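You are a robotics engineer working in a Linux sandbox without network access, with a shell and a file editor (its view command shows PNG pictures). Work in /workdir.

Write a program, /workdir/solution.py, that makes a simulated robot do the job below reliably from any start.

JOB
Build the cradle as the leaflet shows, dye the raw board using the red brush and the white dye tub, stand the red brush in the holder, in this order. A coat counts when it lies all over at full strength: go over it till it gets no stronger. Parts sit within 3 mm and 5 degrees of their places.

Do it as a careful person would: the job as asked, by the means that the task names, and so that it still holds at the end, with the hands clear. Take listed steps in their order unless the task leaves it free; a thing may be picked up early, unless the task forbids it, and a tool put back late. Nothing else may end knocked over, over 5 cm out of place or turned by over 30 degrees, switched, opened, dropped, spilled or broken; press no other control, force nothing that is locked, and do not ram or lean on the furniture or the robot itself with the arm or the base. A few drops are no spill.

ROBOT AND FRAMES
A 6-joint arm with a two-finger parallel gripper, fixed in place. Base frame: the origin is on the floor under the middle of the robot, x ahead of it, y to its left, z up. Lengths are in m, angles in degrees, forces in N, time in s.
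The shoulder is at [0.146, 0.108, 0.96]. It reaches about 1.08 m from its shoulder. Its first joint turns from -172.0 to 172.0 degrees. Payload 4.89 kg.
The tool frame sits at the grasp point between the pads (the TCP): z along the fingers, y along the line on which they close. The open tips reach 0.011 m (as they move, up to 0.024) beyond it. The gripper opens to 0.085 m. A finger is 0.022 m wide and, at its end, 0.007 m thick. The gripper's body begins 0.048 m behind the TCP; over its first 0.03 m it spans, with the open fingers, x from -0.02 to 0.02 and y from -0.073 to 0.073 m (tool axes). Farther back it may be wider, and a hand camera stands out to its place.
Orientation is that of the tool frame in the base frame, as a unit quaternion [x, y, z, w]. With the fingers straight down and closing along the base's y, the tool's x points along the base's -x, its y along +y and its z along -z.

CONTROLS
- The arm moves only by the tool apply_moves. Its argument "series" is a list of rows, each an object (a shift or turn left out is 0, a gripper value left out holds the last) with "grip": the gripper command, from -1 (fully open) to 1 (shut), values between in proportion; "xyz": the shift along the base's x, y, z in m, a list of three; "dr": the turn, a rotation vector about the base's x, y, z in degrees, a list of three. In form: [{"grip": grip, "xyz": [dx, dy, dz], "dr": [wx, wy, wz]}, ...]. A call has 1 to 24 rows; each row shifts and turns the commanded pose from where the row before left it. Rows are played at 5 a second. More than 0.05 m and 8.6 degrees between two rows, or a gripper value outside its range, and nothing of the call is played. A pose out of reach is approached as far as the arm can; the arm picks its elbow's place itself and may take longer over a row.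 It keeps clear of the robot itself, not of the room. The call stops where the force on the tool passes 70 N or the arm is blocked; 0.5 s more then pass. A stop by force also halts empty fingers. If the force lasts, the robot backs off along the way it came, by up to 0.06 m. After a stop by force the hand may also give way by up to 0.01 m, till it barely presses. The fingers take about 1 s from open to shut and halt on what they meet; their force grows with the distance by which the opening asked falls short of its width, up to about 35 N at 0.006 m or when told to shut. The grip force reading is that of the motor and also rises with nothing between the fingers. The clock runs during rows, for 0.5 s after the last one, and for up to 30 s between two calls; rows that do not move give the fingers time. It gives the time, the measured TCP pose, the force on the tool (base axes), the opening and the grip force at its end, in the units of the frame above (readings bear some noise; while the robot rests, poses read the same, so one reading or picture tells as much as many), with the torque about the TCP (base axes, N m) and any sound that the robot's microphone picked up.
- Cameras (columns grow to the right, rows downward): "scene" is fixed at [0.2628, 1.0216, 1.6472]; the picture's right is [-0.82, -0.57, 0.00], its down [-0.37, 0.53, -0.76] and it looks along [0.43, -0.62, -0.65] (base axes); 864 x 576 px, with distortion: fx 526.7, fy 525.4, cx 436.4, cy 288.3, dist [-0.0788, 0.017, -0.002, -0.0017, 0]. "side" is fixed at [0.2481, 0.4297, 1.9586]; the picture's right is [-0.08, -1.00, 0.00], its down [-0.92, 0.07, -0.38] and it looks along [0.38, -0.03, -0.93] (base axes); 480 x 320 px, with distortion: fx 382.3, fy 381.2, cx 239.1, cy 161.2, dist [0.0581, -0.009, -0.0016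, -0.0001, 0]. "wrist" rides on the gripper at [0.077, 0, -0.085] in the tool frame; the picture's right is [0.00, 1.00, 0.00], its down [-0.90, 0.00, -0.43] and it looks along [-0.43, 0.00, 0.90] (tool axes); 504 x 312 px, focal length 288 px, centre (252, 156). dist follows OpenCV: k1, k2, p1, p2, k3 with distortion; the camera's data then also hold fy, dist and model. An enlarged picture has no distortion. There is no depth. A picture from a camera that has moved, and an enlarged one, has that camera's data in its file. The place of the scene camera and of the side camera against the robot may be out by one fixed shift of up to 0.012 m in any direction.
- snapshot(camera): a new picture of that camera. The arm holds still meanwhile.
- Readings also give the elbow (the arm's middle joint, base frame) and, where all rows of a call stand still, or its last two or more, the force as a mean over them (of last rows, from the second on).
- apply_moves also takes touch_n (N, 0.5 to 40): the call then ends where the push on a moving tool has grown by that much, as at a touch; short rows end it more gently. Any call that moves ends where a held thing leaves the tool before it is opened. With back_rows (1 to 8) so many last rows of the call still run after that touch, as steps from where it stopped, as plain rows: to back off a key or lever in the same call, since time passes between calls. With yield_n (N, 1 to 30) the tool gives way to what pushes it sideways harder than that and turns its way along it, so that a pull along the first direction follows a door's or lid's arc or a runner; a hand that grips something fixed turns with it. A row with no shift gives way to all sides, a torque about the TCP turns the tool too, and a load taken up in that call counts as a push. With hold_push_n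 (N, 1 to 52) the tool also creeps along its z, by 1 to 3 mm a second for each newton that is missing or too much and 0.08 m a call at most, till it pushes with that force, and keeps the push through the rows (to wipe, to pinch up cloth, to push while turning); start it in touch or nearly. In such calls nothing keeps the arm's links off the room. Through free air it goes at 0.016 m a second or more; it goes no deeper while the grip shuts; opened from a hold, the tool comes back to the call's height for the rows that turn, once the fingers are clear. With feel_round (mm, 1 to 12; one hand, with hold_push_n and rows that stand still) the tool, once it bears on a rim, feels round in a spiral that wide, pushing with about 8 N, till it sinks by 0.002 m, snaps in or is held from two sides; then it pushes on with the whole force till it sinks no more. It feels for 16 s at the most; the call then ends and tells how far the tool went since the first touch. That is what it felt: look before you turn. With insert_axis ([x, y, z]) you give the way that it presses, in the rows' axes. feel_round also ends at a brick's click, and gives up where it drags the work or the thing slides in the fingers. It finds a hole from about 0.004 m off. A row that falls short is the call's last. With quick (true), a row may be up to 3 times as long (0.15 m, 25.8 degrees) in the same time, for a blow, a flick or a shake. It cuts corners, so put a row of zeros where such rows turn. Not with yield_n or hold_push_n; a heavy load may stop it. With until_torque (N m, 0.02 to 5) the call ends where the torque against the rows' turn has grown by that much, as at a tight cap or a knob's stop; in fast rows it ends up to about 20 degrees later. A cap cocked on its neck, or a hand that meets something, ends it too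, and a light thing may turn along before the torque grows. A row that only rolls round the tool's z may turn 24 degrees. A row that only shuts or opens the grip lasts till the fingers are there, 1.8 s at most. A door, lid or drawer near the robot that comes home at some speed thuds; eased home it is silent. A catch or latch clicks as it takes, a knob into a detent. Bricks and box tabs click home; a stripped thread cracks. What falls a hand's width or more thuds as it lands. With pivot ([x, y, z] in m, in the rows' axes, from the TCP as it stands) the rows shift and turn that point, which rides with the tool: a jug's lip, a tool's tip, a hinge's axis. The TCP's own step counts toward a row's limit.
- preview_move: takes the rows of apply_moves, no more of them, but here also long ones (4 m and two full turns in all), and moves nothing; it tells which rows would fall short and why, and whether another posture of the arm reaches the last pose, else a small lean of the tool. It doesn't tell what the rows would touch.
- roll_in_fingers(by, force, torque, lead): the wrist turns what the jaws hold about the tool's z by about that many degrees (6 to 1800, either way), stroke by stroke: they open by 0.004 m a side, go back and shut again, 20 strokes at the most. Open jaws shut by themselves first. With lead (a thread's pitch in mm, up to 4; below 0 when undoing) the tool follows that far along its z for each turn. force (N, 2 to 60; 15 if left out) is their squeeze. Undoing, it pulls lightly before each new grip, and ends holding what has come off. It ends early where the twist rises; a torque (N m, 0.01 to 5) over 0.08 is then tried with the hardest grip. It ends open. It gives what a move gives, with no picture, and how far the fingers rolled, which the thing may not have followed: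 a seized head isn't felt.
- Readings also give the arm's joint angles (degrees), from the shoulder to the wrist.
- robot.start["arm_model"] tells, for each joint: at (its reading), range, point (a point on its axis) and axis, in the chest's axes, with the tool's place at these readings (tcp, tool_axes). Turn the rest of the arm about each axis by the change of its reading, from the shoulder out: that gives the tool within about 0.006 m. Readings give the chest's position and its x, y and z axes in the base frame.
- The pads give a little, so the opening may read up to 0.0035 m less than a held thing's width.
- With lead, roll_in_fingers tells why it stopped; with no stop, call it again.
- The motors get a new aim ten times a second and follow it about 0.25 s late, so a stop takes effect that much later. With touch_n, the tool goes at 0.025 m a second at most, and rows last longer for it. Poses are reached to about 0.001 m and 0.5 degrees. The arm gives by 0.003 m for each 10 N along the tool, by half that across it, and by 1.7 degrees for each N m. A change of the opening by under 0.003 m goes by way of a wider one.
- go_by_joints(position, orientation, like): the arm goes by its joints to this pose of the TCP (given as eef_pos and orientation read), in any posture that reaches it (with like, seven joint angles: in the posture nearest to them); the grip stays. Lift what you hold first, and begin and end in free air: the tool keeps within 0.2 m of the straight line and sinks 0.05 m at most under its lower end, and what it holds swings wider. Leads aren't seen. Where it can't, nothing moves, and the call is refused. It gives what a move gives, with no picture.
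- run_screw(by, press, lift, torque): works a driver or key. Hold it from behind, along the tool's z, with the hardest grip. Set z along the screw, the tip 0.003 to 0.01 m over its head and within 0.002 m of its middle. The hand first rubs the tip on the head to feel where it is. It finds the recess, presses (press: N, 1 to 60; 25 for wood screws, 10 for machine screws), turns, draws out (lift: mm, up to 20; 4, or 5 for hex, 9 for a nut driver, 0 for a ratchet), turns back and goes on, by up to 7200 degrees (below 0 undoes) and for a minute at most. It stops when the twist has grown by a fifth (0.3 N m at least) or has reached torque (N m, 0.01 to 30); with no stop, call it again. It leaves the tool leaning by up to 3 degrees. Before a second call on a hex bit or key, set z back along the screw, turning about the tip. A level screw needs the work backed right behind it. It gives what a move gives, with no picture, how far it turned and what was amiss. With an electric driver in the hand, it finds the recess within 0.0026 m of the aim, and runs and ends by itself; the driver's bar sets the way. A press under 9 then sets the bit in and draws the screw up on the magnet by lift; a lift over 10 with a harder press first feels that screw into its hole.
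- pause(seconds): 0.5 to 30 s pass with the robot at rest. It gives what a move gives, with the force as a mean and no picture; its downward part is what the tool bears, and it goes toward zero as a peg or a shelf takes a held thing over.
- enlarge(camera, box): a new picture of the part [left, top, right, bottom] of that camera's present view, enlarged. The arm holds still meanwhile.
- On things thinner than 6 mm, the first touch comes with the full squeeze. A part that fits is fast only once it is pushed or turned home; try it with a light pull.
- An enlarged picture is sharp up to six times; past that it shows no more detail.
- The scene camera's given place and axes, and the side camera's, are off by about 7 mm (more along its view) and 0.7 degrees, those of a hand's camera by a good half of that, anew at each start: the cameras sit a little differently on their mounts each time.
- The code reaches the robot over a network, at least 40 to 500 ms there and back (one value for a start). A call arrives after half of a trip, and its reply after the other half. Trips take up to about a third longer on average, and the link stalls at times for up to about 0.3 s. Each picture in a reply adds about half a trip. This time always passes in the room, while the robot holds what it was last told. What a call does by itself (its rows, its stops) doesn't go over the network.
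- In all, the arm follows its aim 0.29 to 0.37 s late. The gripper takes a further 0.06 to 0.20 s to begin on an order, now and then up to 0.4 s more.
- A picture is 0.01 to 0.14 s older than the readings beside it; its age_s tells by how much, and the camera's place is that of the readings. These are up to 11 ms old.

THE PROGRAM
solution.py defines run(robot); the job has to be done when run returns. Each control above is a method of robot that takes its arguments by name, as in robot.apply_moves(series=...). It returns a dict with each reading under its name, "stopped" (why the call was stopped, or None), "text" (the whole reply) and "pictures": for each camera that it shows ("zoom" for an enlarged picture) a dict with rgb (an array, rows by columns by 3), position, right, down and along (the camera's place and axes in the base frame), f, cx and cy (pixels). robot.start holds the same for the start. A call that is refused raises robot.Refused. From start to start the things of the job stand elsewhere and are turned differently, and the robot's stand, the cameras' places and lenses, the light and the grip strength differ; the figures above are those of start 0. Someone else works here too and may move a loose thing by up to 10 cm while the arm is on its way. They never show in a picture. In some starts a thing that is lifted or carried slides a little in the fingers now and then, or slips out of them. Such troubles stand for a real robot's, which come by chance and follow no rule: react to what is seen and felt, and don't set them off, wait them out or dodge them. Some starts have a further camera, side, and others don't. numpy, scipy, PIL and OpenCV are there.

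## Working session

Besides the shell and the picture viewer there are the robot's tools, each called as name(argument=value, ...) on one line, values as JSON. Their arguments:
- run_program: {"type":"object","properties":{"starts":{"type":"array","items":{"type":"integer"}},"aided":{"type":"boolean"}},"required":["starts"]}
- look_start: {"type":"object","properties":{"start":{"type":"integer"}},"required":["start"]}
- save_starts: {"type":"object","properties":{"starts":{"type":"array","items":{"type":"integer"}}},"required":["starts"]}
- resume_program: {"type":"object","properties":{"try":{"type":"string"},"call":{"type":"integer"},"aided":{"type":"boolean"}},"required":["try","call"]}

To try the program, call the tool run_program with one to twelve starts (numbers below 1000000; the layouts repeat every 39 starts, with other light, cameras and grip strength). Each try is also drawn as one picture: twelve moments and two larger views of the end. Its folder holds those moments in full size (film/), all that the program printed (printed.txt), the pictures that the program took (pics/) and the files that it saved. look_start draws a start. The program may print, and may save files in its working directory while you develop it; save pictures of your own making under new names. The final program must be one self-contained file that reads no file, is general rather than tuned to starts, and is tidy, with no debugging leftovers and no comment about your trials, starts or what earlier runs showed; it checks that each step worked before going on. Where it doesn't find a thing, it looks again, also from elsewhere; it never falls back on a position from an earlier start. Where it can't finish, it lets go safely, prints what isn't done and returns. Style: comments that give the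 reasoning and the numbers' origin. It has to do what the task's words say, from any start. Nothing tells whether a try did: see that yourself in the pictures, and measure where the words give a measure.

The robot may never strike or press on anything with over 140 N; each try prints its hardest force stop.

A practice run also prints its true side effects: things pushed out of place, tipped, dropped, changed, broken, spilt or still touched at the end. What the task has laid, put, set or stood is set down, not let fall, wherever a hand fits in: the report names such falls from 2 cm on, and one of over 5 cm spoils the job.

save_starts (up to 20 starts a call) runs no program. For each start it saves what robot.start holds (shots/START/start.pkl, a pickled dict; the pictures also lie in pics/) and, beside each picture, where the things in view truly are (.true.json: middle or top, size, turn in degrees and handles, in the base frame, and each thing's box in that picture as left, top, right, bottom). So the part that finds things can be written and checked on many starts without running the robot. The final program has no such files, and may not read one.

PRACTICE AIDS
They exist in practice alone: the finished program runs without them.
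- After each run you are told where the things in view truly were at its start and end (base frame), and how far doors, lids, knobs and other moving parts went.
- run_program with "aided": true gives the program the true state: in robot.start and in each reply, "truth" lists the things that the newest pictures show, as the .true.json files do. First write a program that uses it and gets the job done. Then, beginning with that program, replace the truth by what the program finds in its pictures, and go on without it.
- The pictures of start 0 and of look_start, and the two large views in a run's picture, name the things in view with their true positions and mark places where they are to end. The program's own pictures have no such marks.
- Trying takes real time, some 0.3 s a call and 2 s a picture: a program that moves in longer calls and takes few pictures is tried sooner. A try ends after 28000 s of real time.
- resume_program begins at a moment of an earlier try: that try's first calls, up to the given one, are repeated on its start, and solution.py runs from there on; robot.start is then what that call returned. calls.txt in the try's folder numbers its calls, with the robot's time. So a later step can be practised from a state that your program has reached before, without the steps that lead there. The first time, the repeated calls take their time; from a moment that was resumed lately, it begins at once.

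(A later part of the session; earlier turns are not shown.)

```bash
cd /workdir; cat dev/src/60_hand.py dev/src/80_run.py dev/src/96_drop.py dev/src/90_dev.py
```

```text
# ---------------------------------------------------------------- taking and setting down
GIVE_ACROSS = 0.00015  # m per N: how the arm gives sideways, by its data sheet
# How a held thing may have moved, about the TCP: across, between the pads, down; and the turns about these.
IN_FINGERS = np.array([0.001, 0.0015, 0.003, 0.4, 1.5, 0.4])
ALONG_PADS = (1, 0, 1, 0, 1, 0)  # only in these ways can it go far
SEATED = 0.0028  # a part that is not in rests at least 5 mm high, the depth of the shallowest notch
LIGHT_PUSH = 3.5  # N: a harder push would turn a part in the fingers
# Corners (mm) of the path on which a part is felt into its place: along it, across it, then in rows.
FEELING = ((4.5, 0), (-4.5, 0), (0, 0), (0, 3.5), (0, -3.5), (3, -3), (3, 3), (1.5, 3), (1.5, -3),
           (-1.5, -3), (-1.5, 3), (-3, 3), (-3, -3))


class Handler(Scout):
    """Takes things up, carries them and sets them down."""

    def headroom(self, part, frame):
        """How high a part must be over that pose to be free of whatever it sits in or on."""
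        for height in (LIFT, 0.035, 0.05, 0.07, 0.1):
            if gaps(raised(frame, height) @ part.shape.hull, self.plan.obstacles(part)).min() > 0.006:
                break
        return height

    def spread(self, part, tool, width):
        """Opens the fingers as wide as there is room for at that pose."""
        for opening in (width + 4 * PLAY, width + 2 * PLAY, width + PLAY):
            if self.plan.room([tool, raised(tool, HOVER)], hand_boxes(min(opening, WIDE_OPEN)), self.plan.obstacles(part)).min() > 0.008:
                break
        self.arm.grip(opening)

    @staticmethod
    def hover(part, tool):
        """The pose over a grasp at which the fingertips are clear of the part."""
        return raised(tool, max(HOVER, highest(part.hull) - tool[2, 3] + 0.036))

    def take(self, part, grasp):
        """Looks closely at the part, grips it and lifts it."""
        arm, shape, planned = self.arm, part.shape, part.frame
        held_as = about_length(shape, grasp.roll) @ grasp.frame
        self.spread(part, planned @ held_as, grasp.width)
        views = [self.look_at(part.centre, 0.27, yaw_of(planned @ held_as @ DOWN))]
        self.locate(part, views)
        self.travel(self.hover(part, part.frame @ held_as))
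        views.append(self.look())
        self.locate(part, views[1:], 0.2 * SLIDING)  # someone may have moved it while the arm was on its way
        part.frame = self.eye.fit(shape, part.frame, views, SLIDING, self.others(part))[0]
        part.frame = self.orient(shape, part.frame, views, self.others(part))[0]
        if abs(apply(part.frame @ shape.hull, CORNERS) - apply(planned @ shape.hull, CORNERS)).max() > 0.006:
            raise Trouble(f"the {shape.name} lies otherwise than was planned for")
        tool = part.frame @ held_as
        part.unsure = True  # until it is in the fingers
        arm.settle(self.hover(part, tool), 0.0015)
        if arm.creep(tool, 0.017, touch=6):
            raise Trouble(f"the fingers met something on the way down to the {shape.name}")
        arm.settle(tool, MM)
        gripped = arm.tool
        arm.grip(0)
        if abs(arm.opening - grasp.width) > 0.005:
            raise Trouble(f"the fingers missed the {shape.name}")
        # The pads square and centre the part; along it and in height it stays as the tool found it.
        off = apply(inv(tool), gripped[:3, 3]) * (1, 0, 1)
        self.held, self.grasp = part, grasp.frame @ pose(off)
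        arm.holding, part.unsure = arm.opening, False
        if arm.creep(raised(gripped, self.headroom(part, part.frame)), 0.015, touch=20):
            raise Trouble(f"the {shape.name} caught on something as it was lifted")
        self.measure_hold()

    def measure_hold(self):
        """Takes a picture and corrects how the held thing sits in the fingers."""
        part, views, tool = self.held, [self.look()], self.arm.tool
        pivot, covers = flat(tool[:3, 3], yaw_of(tool @ flat((0, 0, 0), 90)) - 90), self.others(part)
        frame, borne = self.eye.track(part.shape, part.frame, views, IN_FINGERS, covers, 10,
                                      roam=IN_FINGERS * ALONG_PADS, slide=0.012, pivot=pivot)
        if borne < 0.35:
            raise Trouble(f"could not make out how the {part.shape.name} sits in the fingers")
        part.frame, self.grasp = frame, inv(frame) @ tool
        return views[0]

    def press_home(self, goal):
        """Lowers the held thing in short steps till it bears; returns how high over the goal it came to rest."""
        arm, tool = self.arm, goal @ self.grasp
        free = arm.force
        for _ in range(50):
            push, left = arm.force - free, arm.tool[2, 3] - tool[2, 3]
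            if push[2] > (3 if left < SEATED else 5) or left < -0.012:
                break
            # Where a dowel or a notch pushes it aside, that is the way in: go along with it.
            guided = (abs(push[:2]) > 1.5) & (self.held.shape is not BOARD)
            tool[:2, 3] = np.where(guided, arm.tool[:2, 3] + push[:2] * GIVE_ACROSS, tool[:2, 3])
            arm.straight(raised(tool, left - np.clip(left / 2, 0.0015, 0.003 if push[2] < 1.5 else 0.0015)))
        return arm.tool[2, 3] - tool[2, 3]

    def feel_about(self, goal):
        """Slides the held thing about under a light push, a millimetre at a time; returns whether it dropped in."""
        arm, start = self.arm, self.arm.tool
        for corner in FEELING:
            target = start[:3, 3] + goal[:3, :3] @ (*corner, 0) * MM
            for _ in range(10):
                way = (target - arm.tool[:3, 3]) * (1, 1, 0)
                if np.linalg.norm(way) < 0.0007 or arm.force @ unit(way) < -6:  # there, or against a wall
                    break
                step = unit(way) * min(np.linalg.norm(way), 0.0012)
                arm.play([{"xyz": step.tolist()}, {}], hold_push_n=LIGHT_PUSH, insert_axis=[0, 0, -1])
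                if arm.tool[2, 3] < start[2, 3] - 0.002:
                    return True
        return False

    def seat(self, goal):
        """Lowers the held thing into its place, by feel if it lands on a rim; returns whether it is in."""
        arm, home = self.arm, (goal @ self.grasp)[2, 3]
        # Held by its far end, the brush's length is known less well; and any depth in the holder will do.
        allowed = 0.015 if self.held.shape is BRUSH else SEATED
        if self.press_home(goal) < allowed:
            return True
        for _ in range(2):  # a bar drops twice: over the bearers, and into their notches
            if not self.feel_about(goal):
                break
            for _ in range(6):
                before = arm.tool[2, 3]
                arm.play([{}] * 5, hold_push_n=LIGHT_PUSH, insert_axis=[0, 0, -1], yield_n=2)
                if arm.tool[2, 3] > before - MM / 2:
                    break
            if arm.tool[2, 3] < home + allowed:
                return True
        return False

    def attainable(self, goal):
        """The goal or, if the part has turned in the fingers so that the hand has no room there, the goal tipped a little."""
        part = self.held
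        for tip in (0, 2, -2, 4, -4, 6, -6):
            aim = goal @ part.shape.middle @ pose(turn=tip * self.grasp[:3, 1]) @ inv(part.shape.middle)
            aim = resting(part.shape, aim, lowest(goal @ part.shape.hull))
            tool = raised(aim @ self.grasp, 0.003)  # it may drop that last bit if the fingertips land first
            if np.isfinite(self.plan.strain(tool[None], self.arm.opening, self.plan.obstacles(part))[0]):
                return aim
        raise Trouble(f"the {part.shape.name} has slid too far in the fingers")

    def put(self, goal):
        """Carries the held thing to the goal, sets it down and lets go."""
        arm, part = self.arm, self.held
        height = self.headroom(part, goal)
        self.travel(raised(goal @ self.grasp, height))
        for _ in range(2):
            self.measure_hold()
            aim = self.attainable(goal)
            arm.settle(raised(aim @ self.grasp, height - 0.004))
            if self.seat(aim):
                return self.let_go()
            arm.creep(raised(arm.tool, goal[2, 3] + height - (arm.tool @ inv(self.grasp))[2, 3]), 0.015, touch=20)
        raise Trouble(f"the {part.shape.name} would not go into its place")

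    def let_go(self):
        arm, part, tool = self.arm, self.held, self.arm.tool
        part.frame, self.held = tool @ inv(self.grasp), None
        self.spread(part, tool, arm.opening)
        if arm.creep(self.hover(part, tool), 0.025, touch=6):
            part.unsure = True
            raise Trouble(f"the fingers caught on the {part.shape.name}")

    def set_aside(self):
        """Sets the held part down on the nearest free place, on a face that the present hold allows."""
        part, hand = self.held, hand_boxes(self.arm.opening + PLAY)
        part.frame = self.arm.tool @ inv(self.grasp)
        rests = [about_length(part.shape, 90 * k) @ inv(part.shape.middle) for k in range(4)]
        rests = [pose(turn=turn_of(rest)) for rest in rests if (rest @ self.grasp)[2, 2] < -0.2]
        for spot in self.plan.spots(part, rests or [pose(turn=turn_of(squared(part.frame)))], part.place):
            tool = spot @ self.grasp
            tool = raised(tool, np.clip(self.plan.bench + 0.002 - lowest(tool @ hand), 0, 0.015))
            if self.plan.strain(tool[None], self.arm.opening + PLAY, self.plan.obstacles(part), steep=0.2)[0] < 3:
                self.travel(raised(tool, LIFT))
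                self.press_home(tool @ inv(self.grasp))
                part.unsure = True
                return self.let_go()
        raise Trouble(f"found no place to set the {part.shape.name} down")

    def give_up_hold(self):
        """As a last resort lowers the held thing where it is, as far as the hand has room, and lets go."""
        tools = pose(np.outer(np.arange(0, 0.3, 0.005), (0, 0, -1))) @ self.arm.tool
        room = self.plan.room(tools, hand_boxes(self.arm.opening + PLAY), self.plan.obstacles(self.held))
        clear = np.cumprod((room > 0.012) & (self.arm.spare_reach(tools) > 0)).sum()
        self.arm.straight(tools[max(clear - 1, 0)], touch_n=3)
        self.let_go()

    def make_room(self, part):
        """Frees a part that the fingers cannot get around: presses on it, or on its neighbour, and slides that away."""
        arm, part.unsure = self.arm, True
        mover, tool, shift = self.plan.way_to_slide(part)
        arm.grip(0)
        self.travel(raised(tool, 0.02))
        mover.unsure = True
        if arm.creep(raised(tool, -0.022), 0.014, touch=3):  # a bar's ends lie 18 mm under its nails' points
            arm.follow([arm.tool] * 5 + arm.line(arm.tool, shift @ arm.tool, 0.005), hold_push_n=8, insert_axis=[0, 0, -1])
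            mover.frame = shift @ mover.frame
        raise Trouble(f"the fingers had no room around the {part.shape.name}")

    def bring(self, parts, goals):
        """Moves one of the parts to one of the goals or, where no one grasp does that, a stage toward it."""
        ways = {part: self.plan.ways_to_take(part, part.frame) for part in parts}
        grasp, part, goal = min(((self.plan.best_for(part, ways[part], [goal]), part, goal)
                                 for part in parts for goal in goals), key=lambda option: option[0].cost)
        if grasp.cost > 7:
            for other in filter(ways.get, parts):
                staged, spot = self.plan.by_way_of(other, ways[other], goals)
                if staged.cost + 1 < grasp.cost:
                    grasp, part, goal = staged, other, spot
        if grasp.frame is None:
            return self.make_room(part)
        self.take(part, grasp)
        self.put(goal)
        part.frame = resting(part.shape, squared(part.frame), lowest(goal @ part.shape.hull))
        self.locate(part, [self.look_at(part.centre, 0.27, yaw_of(self.arm.tool @ DOWN))],
                    SLIDING if part.shape is not BRUSH else 0.4 * TUMBLING)


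def run(robot):
    job = Job(robot)
    try:
        undone = job.work()
    except (Trouble, robot.Refused) as trouble:
        undone = [f"stopped early: {trouble}"]
    try:
        job.withdraw()
    except (Trouble, robot.Refused) as trouble:
        undone.append(f"the hand may not be clear: {trouble}")
    print("Not done: " + "; ".join(undone) if undone else "Done: cradle built, board dyed, brush in its holder.")


# test: things are let go of in mid-carry, to practise recovery
LIMIT[0]=1500
MODE=__MODE__
_D=dict(n=0,rng=None,last=-99)
_follow=Arm.follow; _travel=Scout.travel
def _drop_travel(self,end):
    if _D['rng'] is None: _D['rng']=np.random.default_rng(int(self.arm.robot.start['pictures']['wrist']['rgb'].sum())+__SEED__)
    rng=_D['rng']; h=self.held
    if h and _D['n']<MODE['most'] and rng.random()<MODE['brush' if h.shape is BRUSH else 'part'] and self.arm.reading['clock']<MODE.get('until',1100):
        load=(inv(self.grasp)@h.shape.middle)[:3,3]; path=self.plan.route(end,self.moving(),self.plan.obstacles(h),load); arm=self.arm
        if np.linalg.norm(end[:3,3]-arm.tool[:3,3])>0.06:
            _D['n']+=1; k=int(rng.integers(1,len(path))); 
            if k>6: arm.follow(path[:k-5]); path=path[k-5:k]
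            else: path=path[:k]
            st=[arm.tool]+arm.line(arm.tool,path[0],0.048)+list(path[1:])
            rows=[{"xyz":(b[:3,3]-a[:3,3]).tolist(),"dr":turn_of(b@inv(a)).tolist()} for a,b in zip(st,st[1:])]
            rows[-1]['grip']=float(np.clip(1-2*(arm.opening+0.012)/WIDE_OPEN,-1,1)); arm.last=arm.tool
            arm.reading=arm.robot.apply_moves(series=rows+[{},{}]); F=arm.tool@inv(self.grasp)
            print('DROP',h.shape.name,(apply(inv(self.plan.origin),(F@h.shape.middle)[:3,3])*1000).round(),'t',arm.reading['clock'])
            arm.reading=arm.robot.apply_moves(series=[{'grip':1.0}]); arm.reading=arm.robot.pause(seconds=1)
            if arm.opening<arm.holding-0.006:
                arm.holding=0; raise Lost('it slipped out of the fingers')
            print('   caught again',arm.opening)
    return _travel(self,end)
Scout.travel=_drop_travel
if MODE.get('nodye'): Job.dye=lambda s:setattr(s,'coated',True)
if MODE.get('quick'):
    def _quick_paint(self,board,lane):
        self.travel(self.upright_at(apply(board.frame,(0,lane,BOARD.size[2]+0.02)))@self.grasp); self.measure_hold()
    Job.paint=_quick_paint; DYED=-1; NO_STRONGER=9
    _dye=Job.dye
    def _more(self):
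        _dye(self); self.coated=_D['n']>=MODE['most'] or len(self.shades)>3
    Job.dye=_more
import pickle as _pk, time as _time, traceback as _tb
LOG=[]; J=[None]; STOP_AFTER=None
def _truth_of(t,T,off):
    c=apply(t.frame,(0,0,{BEARER:.012,BAR:.018,BOARD:.0083,BRUSH:.006,TUB:.028}.get(t.shape,0)))
    c2=[x for x in T if 'centre' in x and x['name'] in {BEARER:['notched bearer'],BAR:['short nail bar'],BOARD:['raw board'],BRUSH:['red brush'],TUB:['white dye tub']}.get(t.shape,[])]
    if not c2: return ''
    x=min(c2,key=lambda x:np.linalg.norm(c-x['centre'])); yaw=wrap(yaw_of(t.frame)-x['yaw']-(90 if t.shape is BAR else 0))
    if t.shape is not BAR: yaw=wrap(2*yaw)/2
    tilt=np.degrees(np.arccos(np.clip(t.frame[2,0 if t.shape is BRUSH else 2],-1,1)))
    return f"err {((c-x['centre'])*1000).round(1)}"+('' if t.shape in(TUB,BRUSH) else f" yaw {yaw:.1f}")+(f" tilt {tilt:.0f}/{x['tilt']}" if x['tilt'] or tilt>1.5 else '')
def _err(t): return f"{t.shape.name} {_truth_of(t,LOG[-1]['truth'] or [],0)}"
_look=Eye.look
def _dev_look(self):
    import sys
    r=self.robot.snapshot(camera='wrist'); p=dict(r['pictures']['wrist']); v=View(self,p,self.arm.opening); rgb=p.pop('rgb'); p['png']=cv2.imencode('.png',rgb[:,:,::-1])[1]; j=J[0]
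    f=sys._getframe(2)
    while f.f_code.co_name in('look_at','look_round','<listcomp>','wrapped','look'): f=f.f_back
    LOG.append(dict(tag=f.f_code.co_name,cam='wrist',pic=p,reading={k:x for k,x in self.arm.reading.items() if k not in('pictures','text','truth')},truth=r.get('truth'),things=[(t.shape.name,t.frame.copy(),t.unsure) for t in j.things],
        held=None if not j.held else (j.held.shape.name,j.grasp.copy()),correction=self.correction.copy(),white=self.white.copy(),mount=self.given_mount,origin=j.plan.origin))
    v.index=len(LOG)-1
    return v
Eye.look=_dev_look
def _wrap(cls,name,before=None,after=None):
    f=getattr(cls,name)
    def wrapped(self,*a,**k):
        b=before(self,*a,**k) if before else None; r=f(self,*a,**k)
        if after: after(self,r,b,*a,**k)
        return r
    setattr(cls,name,wrapped)
_Q=[0]
_wrap(Eye,'fit',after=lambda s,r,b,*a,**k:_Q.__setitem__(0,r[1]))
_wrap(Scout,'survey',after=lambda s,r,b:print('survey',s.plan.origin[:3,3].round(4),round(yaw_of(s.plan.origin),2),'cam',(s.eye.correction[:3,3]*1000).round(1),turn_of(s.eye.correction).round(2),'front',round(s.plan.front,3),
   *[f"\n   {t.shape.name} {(apply(inv(s.plan.origin),t.place)*1000).round(1)} {yaw_of(t.frame):.1f} {_truth_of(t,[x for e in LOG[:3] for x in e['truth'] or []],0)}" for t in s.things[1:]]))
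_wrap(Eye,'track',after=lambda s,r,b,*a,**k:_Q.__setitem__(0,r[1]))
_wrap(Scout,'sighted',after=lambda s,r,b,t,v,*a:print(f"   sight #{v[-1].index}/{len(v)} q{_Q[0]:.2f}",_err(Thing(t.shape,r)) if r is not None else t.shape.name+' NONE '+_err(t)))
def _limit(s,*a):
    if s.arm.reading['clock']>LIMIT[0]: raise RuntimeError('dev time limit')
LIMIT=[1500]
_wrap(Job,'step',before=_limit)
_wrap(Scout,'find_again',before=lambda s,t:print('find_again',t.shape.name,t.place.round(3),'#',len(LOG)),after=lambda s,r,b,t:print(f'   found q{_Q[0]:.2f}',t.place.round(3),_err(t)))
_wrap(Handler,'take',before=lambda s,p,g:print(f"take {p.shape.name} t={s.arm.reading['clock']} cost {g.cost:.1f} roll {g.roll} w {g.width:.3f} at {(g.frame[:3,3]*1000).round()} z {(p.frame@g.frame)[:3,2].round(2)}"))
_wrap(Handler,'measure_hold',before=lambda s:s.grasp.copy(),after=lambda s,r,b:print(f"   hold #{r.index} q{_Q[0]:.2f} moved {((b@inv(s.grasp))[:3,3]*1000).round(1)} {turn_of(b@inv(s.grasp)).round(1)}",_err(s.held)))
_wrap(Handler,'feel_about',before=lambda s,g:(s.arm.tool,s.arm.reading['clock']),after=lambda s,r,b,g:print(f"   felt {r} at {(g[:3,:3].T@(s.arm.tool-b[0])[:3,3]*1000).round(1)} in {s.arm.reading['clock']-b[1]:.0f}s F {s.arm.force}"))
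_wrap(Handler,'seat',after=lambda s,r,b,g:print(f"   seat {r} left {(s.arm.tool-g@s.grasp)[2,3]*1000:.1f} F {s.arm.force}"))
_wrap(Handler,'press_home',after=lambda s,r,b,g:print(f"   pressed left {r*1000:.1f} off {((s.arm.tool@inv(s.grasp)-g)[:2,3]*1000).round(1)} F {s.arm.force}"))
_wrap(Job,'measure_coat',after=lambda s,r,b,bd:print(f'   coat #{len(LOG)-1}',((r-(s.shades[0] if s.shades else 0))*100).round().filled(-99).astype(int).tolist()))
_wrap(Job,'paint',before=lambda s,b,l:_F.clear(),after=lambda s,r,b,*a:print('   paint F',_F[-16:]))
_F=[]
_wrap(Arm,'play',after=lambda s,r,b,*a,**k:_F.append(round(float(s.force[2]),1)))
_run=run; _init=Job.__init__
def _dev_init(self,robot): J[0]=self; _init(self,robot)
Job.__init__=_dev_init
def run(robot):
    t=_time.process_time()
    try: _run(robot)
    except Exception: print(_tb.format_exc())
    _pk.dump(LOG,open('log.pkl','wb'))
    print('cpu',round(_time.process_time()-t),'clock',J[0].arm.reading['clock'],'pictures',len(LOG)); print(' '*1700)
_wrap(Planner,'way_to_slide',after=lambda s,r,b,p:print('slide',r[0].shape.name,'self' if r[0] is p else 'other',(apply(inv(r[0].frame),r[1][:3,3])*1000).round(),r[1][:3,2].round(2),(r[2][:3,3]*1000).round()))
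_wrap(Planner,'by_way_of',after=lambda s,r,b,*a:print('   staged',round(r[0].cost,1),None if r[1] is None else (apply(inv(s.origin),r[1][:3,3])*1000).round()))
_wrap(Handler,'attainable',after=lambda s,r,b,g:np.linalg.norm(turn_of(r@inv(g)))>1 and print('   tipped',np.linalg.norm(turn_of(r@inv(g))).round()))
```

```bash
cd /workdir; cat dev/src/40_plan.py
```

```text
# ---------------------------------------------------------------- planning
HOVER = 0.05  # the open hand comes in this far above a grasp: over the tallest part (36 mm)
LIFT = 0.022  # parts are carried low, so that one that slips has little way to fall
PLAY = 0.010  # the fingers come down this much wider than what they take


def about_length(shape, angle):
    """A turn of a shape about its own long axis."""
    return shape.middle @ pose(turn=(angle, 0, 0)) @ inv(shape.middle)


def lowest(solid):
    return (solid[..., 2, 3] - abs(solid[..., 2, :3]).sum(-1)).min(-1)


def highest(solid):
    return (solid[..., 2, 3] + abs(solid[..., 2, :3]).sum(-1)).max(-1)


def squared(frame):
    """The pose, turned about its origin till its most upright axis is quite upright."""
    up = frame[2, :3]
    axis = frame[:3, abs(up).argmax()] * np.sign(up[abs(up).argmax()])
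    turn = Rotation.align_vectors([(0, 0, 1)], [axis])[0].as_rotvec(degrees=True)
    return pose(frame[:3, 3], turn) @ pose(-frame[:3, 3]) @ frame


def levelled(thing):
    """The thing's pose, squared about its middle."""
    return squared(thing.frame @ thing.shape.middle) @ inv(thing.shape.middle)


def resting(shape, frame, level):
    """The pose, raised or lowered till the shape touches that level."""
    return raised(frame, level - lowest(frame @ shape.hull))


def holds(shape):
    """Where a shape can be gripped: from which of its four long faces, how wide and high it is there, where along it."""
    for face in range(4):
        places = [(shape.size[1:], np.linspace(-1, 1, 9) * shape.size[0] / 4)]
        if shape is BAR:  # between the bearers or outside them; from the side, past the nails
            places = [(shape.size[1:], np.array([-60, 60] if face % 2 else [-64, -12, -8, -4, 0, 4, 8, 12, 64]) * MM)]
        if shape is BRUSH:  # on its handle or, to get it out of a corner, on its ferrule
            places = [((0.016, 0.012), np.array([25, 35, 45, 55, 68]) * MM), ((0.027, 0.012), [-0.03])]
        for section, offsets in places:
            yield face, *(section[::-1] if face % 2 else section), offsets


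class Grasp:
    """The tool's pose in a part's frame, the width between the pads, and what speaks against it."""

    def __init__(self, frame=None, width=0, cost=np.inf, roll=0):
        self.frame, self.width, self.cost, self.roll = frame, width, cost, roll


class Planner:
    """Chooses grasps, viewpoints and routes that the arm reaches and that touch nothing."""

    def __init__(self, arm, eye):
        self.arm, self.eye = arm, eye
        self.things = []
        self.fixtures = self.ground = boxes((0, 2000, -2000, 2000, 0, 1))
        self.origin, self.bench, self.front = np.eye(4), 0.0, 0.0

    def lay_out(self, plate):
        """Takes the plate's frame (y toward the robot) for the bench's.

        The fingertips work 3 mm over bench and plate, so as obstacles these lie 10 mm too low.
        Behind the plate lie a wrapped board and a slat, and behind those all sorts of taller things.
        """
        self.origin, self.bench = plate, plate[2, 3]
        self.ground = plate @ np.concatenate([boxes((-1500, 1000, -1000, 300, -100, 0)), PLATE.solid])
        clutter = plate @ boxes((-103, 1000, -1000, -95, 0, 32), (-1500, -103, -1000, -105, 0, 35), (-1500, 1000, -1000, -230, 0, 150))
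        self.fixtures = np.concatenate([raised(self.ground, -0.010), clutter])

    def obstacles(self, *without):
        return np.concatenate([self.fixtures] + [thing.hull for thing in self.things if thing not in without])

    def room(self, tools, moving, obstacles):
        """Clearance at each tool pose, of the boxes that ride with it and of the forearm's end."""
        tools = np.reshape(tools, (-1, 4, 4))
        joint = np.tile(boxes((-65, 65) * 3), (len(tools), 1, 1))
        joint[:, :3, 3] = self.arm.posture(tools)[1] + self.arm.shoulder
        placed = np.concatenate([tools[:, None] @ moving, joint[:, None]], axis=1)
        return gaps(placed.reshape(-1, 4, 4), obstacles).reshape(len(tools), -1).min(1)

    @staticmethod
    def detours(start, end):
        """Ways between two poses: straight, or higher up and nearer to the robot, turning early, late or evenly."""
        a, b = start[:3, 3], end[:3, 3]
        yield [start, end]
        for rise, back in itertools.product((0, 0.01, 0.02, 0.035, 0.05, 0.08, 0.12, 0.2, 0.3), (0, 0.02, 0.04, 0.07, 0.11, 0.22)):
            z, x = max(a[2], b[2]) + rise, min(a[0], b[0]) - back
            for xa, xb in ((a[0] - back, b[0] - back), (x, x)):
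                up, above, early, late = start.copy(), end.copy(), end.copy(), start.copy()
                up[:3, 3] = early[:3, 3] = xa, a[1], z
                above[:3, 3] = late[:3, 3] = xb, b[1], z
                yield from ([start, up, above, end], [start, early, above, end], [start, up, late, end],
                            [start, up, early, above, end], [start, up, late, above, end])

    def drawback(self, way, load):
        """What speaks against a way. A load is kept low, back from the bench's edge and off the tub."""
        path = apply(np.array(way), np.zeros(3) if load is None else load)
        legs = np.linalg.norm(np.diff(path, axis=0), axis=1)
        cost = legs.sum() + 3 * path[1:, 2].max()
        if load is None:
            return cost
        outward = apply(inv(self.origin), path) @ (0, 1, 0.4)  # the higher a fall, the farther it may bounce
        tub = next(thing for thing in self.things if thing.shape is TUB)
        over_tub = np.linalg.norm(np.linspace(path[:-1], path[1:], 20)[..., :2] - tub.place[:2], axis=2) < 0.065
        near_edge = outward.max() - max(self.front - 0.04, outward[0], outward[-1])
        return cost + 50 * max(near_edge, 0) + 4 * over_tub.mean(0) @ legs

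    def route(self, end, moving, obstacles, load=None):
        """Poses from here to `end` along the best way that keeps clear; `load` is a held thing's middle in the tool frame."""
        start = self.arm.tool
        a, b = start[:3, 3], end[:3, 3]
        options = [(0.02 * len(way) + self.drawback(way, load), way) for way in self.detours(start, end)]
        at_ends = self.room([start, end], moving, obstacles)
        reach = min(0.008, self.arm.spare_reach([start, end]).min() - MM)
        least, best = np.inf, None
        for cost, way in sorted(options, key=lambda option: option[0]):
            if cost >= least:
                break
            fine = np.array([t for p, q in zip(way, way[1:]) for t in self.arm.line(p, q, 0.015)])
            # Between the corners, a load that is held off its middle swings wide as the hand turns.
            cost = max(cost, 0.02 * len(way) + self.drawback([start, *fine], load))
            if cost >= least or self.arm.spare_reach(fine).min() < reach:
                continue
            # 16 mm cover the drift and a slide in the fingers; close to the ends less has to do.
            from_ends = np.linalg.norm(fine[:, None, :3, 3] - [a, b], axis=2)
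            wanted = np.minimum((at_ends - MM + 0.1 * from_ends).min(1), 0.016)
            room = self.room(fine, moving, obstacles)
            short = max((wanted - room).max(), 0)
            cost += (short / 0.010) ** 2
            if cost < least and short < 0.010 and room.min() > min(0.002, at_ends.min() - MM):
                least, best = cost, way
        if best is None:
            raise Trouble("found no clear route")
        # A still row at each corner lets the arm catch up with its aim.
        return [t for p, q in zip(best, best[1:]) for t in self.arm.line(p, q, ROW_SHIFT if load is None else 0.03) + [q]]

    def viewpoint(self, target, distance, yaw, moving, tilt=(0, 0)):
        """A tool pose whose camera looks at `target`.

        The view is straight down (or tilted as asked) where the arm can; else it leans toward the robot.
        """
        ray = self.eye.mount[:3, :3] @ unit(np.array([0, -0.05, 1]))  # a little clear of the fingers
        upright = pose(turn=(0, np.degrees(np.arctan2(-ray[0], ray[2])), 0)) @ DOWN
        outward = unit((target - self.arm.shoulder) * (1, 1, 0))
        options = sorted(itertools.product(range(0, 51, 5), (0, -15, 15, -30, 30, -60, 60, -90, 90), (1, 1.25, 1.6)),
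                         key=lambda o: o[0] + abs(o[1]) / 2 + 60 * (o[2] - 1))
        for lean, spin, farther in options:
            tool = (pose(target, lean * np.cross((0, 0, -1), outward)) @ pose(turn=(*tilt, 0))
                    @ flat((0, 0, 0), yaw + spin) @ upright @ pose(-self.eye.mount[:3, 3] - ray * distance * farther))
            if self.arm.spare_reach(tool)[0] > 0.02 and self.room(tool, moving, self.obstacles())[0] > 0.025:
                return tool
        raise Trouble("found no place to look from")

    @functools.cache
    def grasps(self, shape):
        """For each of a shape's holds: the width across it, the grasps there, and their costs."""
        families = []
        for face, width, height, offsets in holds(shape):
            tip = fingertip(width)
            toward = pose((0, 0, shape.size[2] / 2), (90 * face, 0, 0))
            frames, costs = [], []
            for side, lean in itertools.product((0, 180), range(-75, 76, 5)):
                sin, cos = np.sin(np.radians(lean)), np.cos(np.radians(lean))
                turn = flat((0, 0, 0), side) @ pose(turn=(0, lean, 0)) @ DOWN
                # Either the pads' middle lies on the part's axis, or, for a part that lies on something,
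                # their lowest corner stays 3 or 7 mm over its far face, or 10 mm to pass over the plate's edge.
                deepest = tip * cos + 0.011 * abs(sin) - height / 2
                for above, past, cost in ((0.005 * cos, 0.005, 0), (deepest + 0.003, 0.014, 0.5),
                                          (deepest + 0.007, 0.014, 2), (deepest + 0.0105, 0.014, 4)):
                    for offset in offsets:
                        frames.append(toward @ pose((offset - past * turn[0, 2], 0, above)) @ turn)
                        costs.append(cost + (abs(offset - 0.045) / 0.03 + (75 - abs(lean)) / 50 + (width > 0.015)
                                             if shape is BRUSH else abs(offset) / 0.03 + (lean / 45) ** 2))
            frames = np.array(frames)
            # A slide along the part shows only if the camera sees one of its cross edges.
            # That matters little for the board, which has nothing to fit into.
            normals = shape.edges[:, 1:3]
            across = (abs(normals @ toward[:3, 1]).max(1) < 0.5) & ((normals @ toward[:3, 2]).max(1) > 0.5)
            seen = np.array([apply(camera, shape.edges[across, 0]) for camera in inv(frames @ self.eye.mount)])
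            down, far = seen[..., 1] / seen[..., 2], seen[..., 2]
            in_view = ((down > -0.46) & (down < 0.3) & (far < (0.25 if shape is BRUSH else 0.16))).any(1)
            hand = hand_boxes(width + PLAY)
            clear = gaps((frames[:, None] @ hand).reshape(-1, 4, 4), shape.hull).reshape(len(frames), -1).min(1)
            keep = clear > (0.003 if shape is not BRUSH else -0.001)
            families.append((width, frames[keep], (np.array(costs) + 4 * ~in_view * (shape is not BOARD))[keep]))
        return families

    def strain(self, tools, opening, obstacles, steep=0.45):
        """Cost of working at these poses: it grows as clearance or reach run short."""
        hand = hand_boxes(opening)
        reach = np.minimum(self.arm.spare_reach(tools), self.arm.spare_reach(raised(tools, HOVER)))
        cost = np.full(len(tools), np.inf)
        usable = (lowest(tools[:, None] @ hand) > self.bench + 0.0015) & (reach > 0.003) & (tools[:, 2, 2] < -steep)
        if usable.any():
            usable[usable] = self.room(tools[usable], hand, self.ground[1:]) > 0.0015
        if usable.any():
            room = np.min([self.room(raised(tools[usable], up), hand, obstacles) for up in (0, HOVER)], axis=0)
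            cost[usable] = np.where(room > MM, np.maximum(0.010 - room, 0) / 0.003, np.inf)
        return cost + np.maximum(0.02 - reach, 0) / 0.006

    def ways_to_take(self, part, frame, rolled=True):
        """The grasps that are possible with the part at that pose, cheapest first.

        Where the knuckles need room, as beside the leaflet, the hand may come down rolled about the
        part's length; the part turns flush with the pads as they shut, the brush's round handle most easily.
        """
        found, step = [], 15 if part.shape is BRUSH else 5
        for rolls in ((0, -1, 1), (-2, 2, -3, 3)) if rolled else ((0,),):
            for (width, frames, costs), roll in itertools.product(self.grasps(part.shape), rolls):
                tools = frame @ about_length(part.shape, step * roll) @ frames
                total = costs + abs(roll) / 0.6 + self.strain(tools, width + PLAY, self.obstacles(part))
                found += [Grasp(frames[i], width, total[i], step * roll) for i in np.nonzero(np.isfinite(total))[0]]
            if found:
                break
        return sorted(found, key=lambda grasp: grasp.cost)

    def best_for(self, part, grasps, goals):
        """The cheapest of the grasps once holding the part at each of the goals is counted in."""
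        best = Grasp()
        for width in {grasp.width for grasp in grasps}:
            group = [grasp for grasp in grasps if grasp.width == width]
            frames = np.array([grasp.frame for grasp in group])
            total = np.array([grasp.cost for grasp in group]) + np.mean(
                [self.strain(goal @ frames, width + PLAY, self.obstacles(part)) for goal in goals], axis=0)
            total += np.linalg.norm(turn_of(goals[0] @ inv(part.frame))) / 360  # the less turning the better
            if total.min() < best.cost:
                chosen = group[np.argmin(total)]
                best = Grasp(chosen.frame, width, total.min(), chosen.roll)
        return best

    def from_edge(self, solid):
        return self.front - apply(inv(self.origin) @ solid, CORNERS)[..., 1].max()

    def spots(self, part, rests, toward):
        """Free places on the bench for a part, in any of those postures, the nearest on the way first."""
        shape, obstacles = part.shape, self.obstacles(part)[1:]
        grid = [(u, v, 0) for u in np.arange(-0.5, 0.45, 0.03) for v in np.arange(-0.03, self.front, 0.03)]
        places = apply(self.origin, grid)
        way = np.linalg.norm(places - part.place, axis=1) + 0.5 * np.linalg.norm(places - toward, axis=1)
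        for place in places[np.argsort(way)]:
            for yaw, rest in itertools.product(range(0, 360, 45), rests):
                spot = resting(shape, flat(place, yaw_of(self.origin) + yaw) @ rest @ inv(shape.middle), self.bench)
                if self.from_edge(spot @ shape.hull) > 0.015 and gaps(spot @ shape.hull, obstacles).min() > 0.02:
                    yield spot

    def by_way_of(self, part, grasps, goals):
        """A grasp and a place to set the part down, from which a second grasp takes it to one of the goals.

        A part that lies on the wrong face has to stand on its end in between: the hand can turn it
        by a quarter about the line between the pads, but not about its length. The brush is laid down.
        """
        rests = [np.eye(4)] if part.frame[2, 2] > 0.7 else [pose(turn=(0, 90, 0)), pose(turn=(0, -90, 0))]
        if part.shape is BRUSH:
            rests = [pose(turn=(roll, 0, 0)) for roll in range(0, 360, 90)]
            rests = [rest for rest in rests if any((rest @ grasp.frame)[2, 2] < -0.45 for grasp in grasps)]
        best, best_spot, tried = Grasp(), None, 0
        for spot in itertools.islice(self.spots(part, rests, goals[0][:3, 3]), 400):
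            first = self.best_for(part, grasps, [spot])
            if first.cost + 1 < best.cost:
                onward = self.ways_to_take(part, spot, rolled=False)
                first.cost += min(self.best_for(part, onward, [goal]).cost for goal in goals)
                tried += 1
                if first.cost < best.cost:
                    best, best_spot = first, spot
            if best.cost < grasps[0].cost + 3 + tried / 4:  # the longer the search, the less choosy
                break
        return best, best_spot

    def way_to_slide(self, part):
        """What to slide, with the shut fingers at which pose and by what shift, so that the part can be gripped."""
        beside = [thing for thing in self.things if thing.shape in (BEARER, BAR, BOARD) and thing is not part
                  and lowest(thing.hull) < self.bench + 0.004 and gaps(thing.hull, part.hull).min() < 0.02]
        for length, mover, heading in itertools.product((0.02, 0.04, 0.08, 0.13), [part] + beside, range(0, 360, 45)):
            start, obstacles = mover.frame, self.obstacles(mover)
            shift = pose(apply(flat((0, 0, 0), yaw_of(start) + heading), (length, 0, 0)))
            room = [gaps(pose(s * shift[:3, 3]) @ mover.hull, np.concatenate([obstacles[2:], self.ground[1:]])).min()
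                    for s in np.linspace(0, 1, 8)]
            if min(room) < min(room[0], 0) - MM or self.from_edge(shift @ mover.hull) < min(self.from_edge(mover.hull), 0.005):
                continue
            mover.frame = shift @ start
            still_leans = mover is part and room[-1] < 0.002
            helps = self.ways_to_take(part, part.frame if still_leans else levelled(part), rolled=False)
            mover.frame = start
            if helps:
                _, frames, costs = zip(*self.grasps(mover.shape))
                tools = levelled(mover) @ np.concatenate(frames)
                tools[:, 2, 3] += highest(mover.hull) - lowest(tools[:, None] @ hand_boxes(0))
                costs = np.concatenate(costs) + self.strain(tools, 0, obstacles) + self.strain(shift @ tools, 0, obstacles)
                if np.isfinite(costs.min()):
                    return mover, tools[costs.argmin()], shift
        raise Trouble(f"found no way to get at the {part.shape.name}")
```

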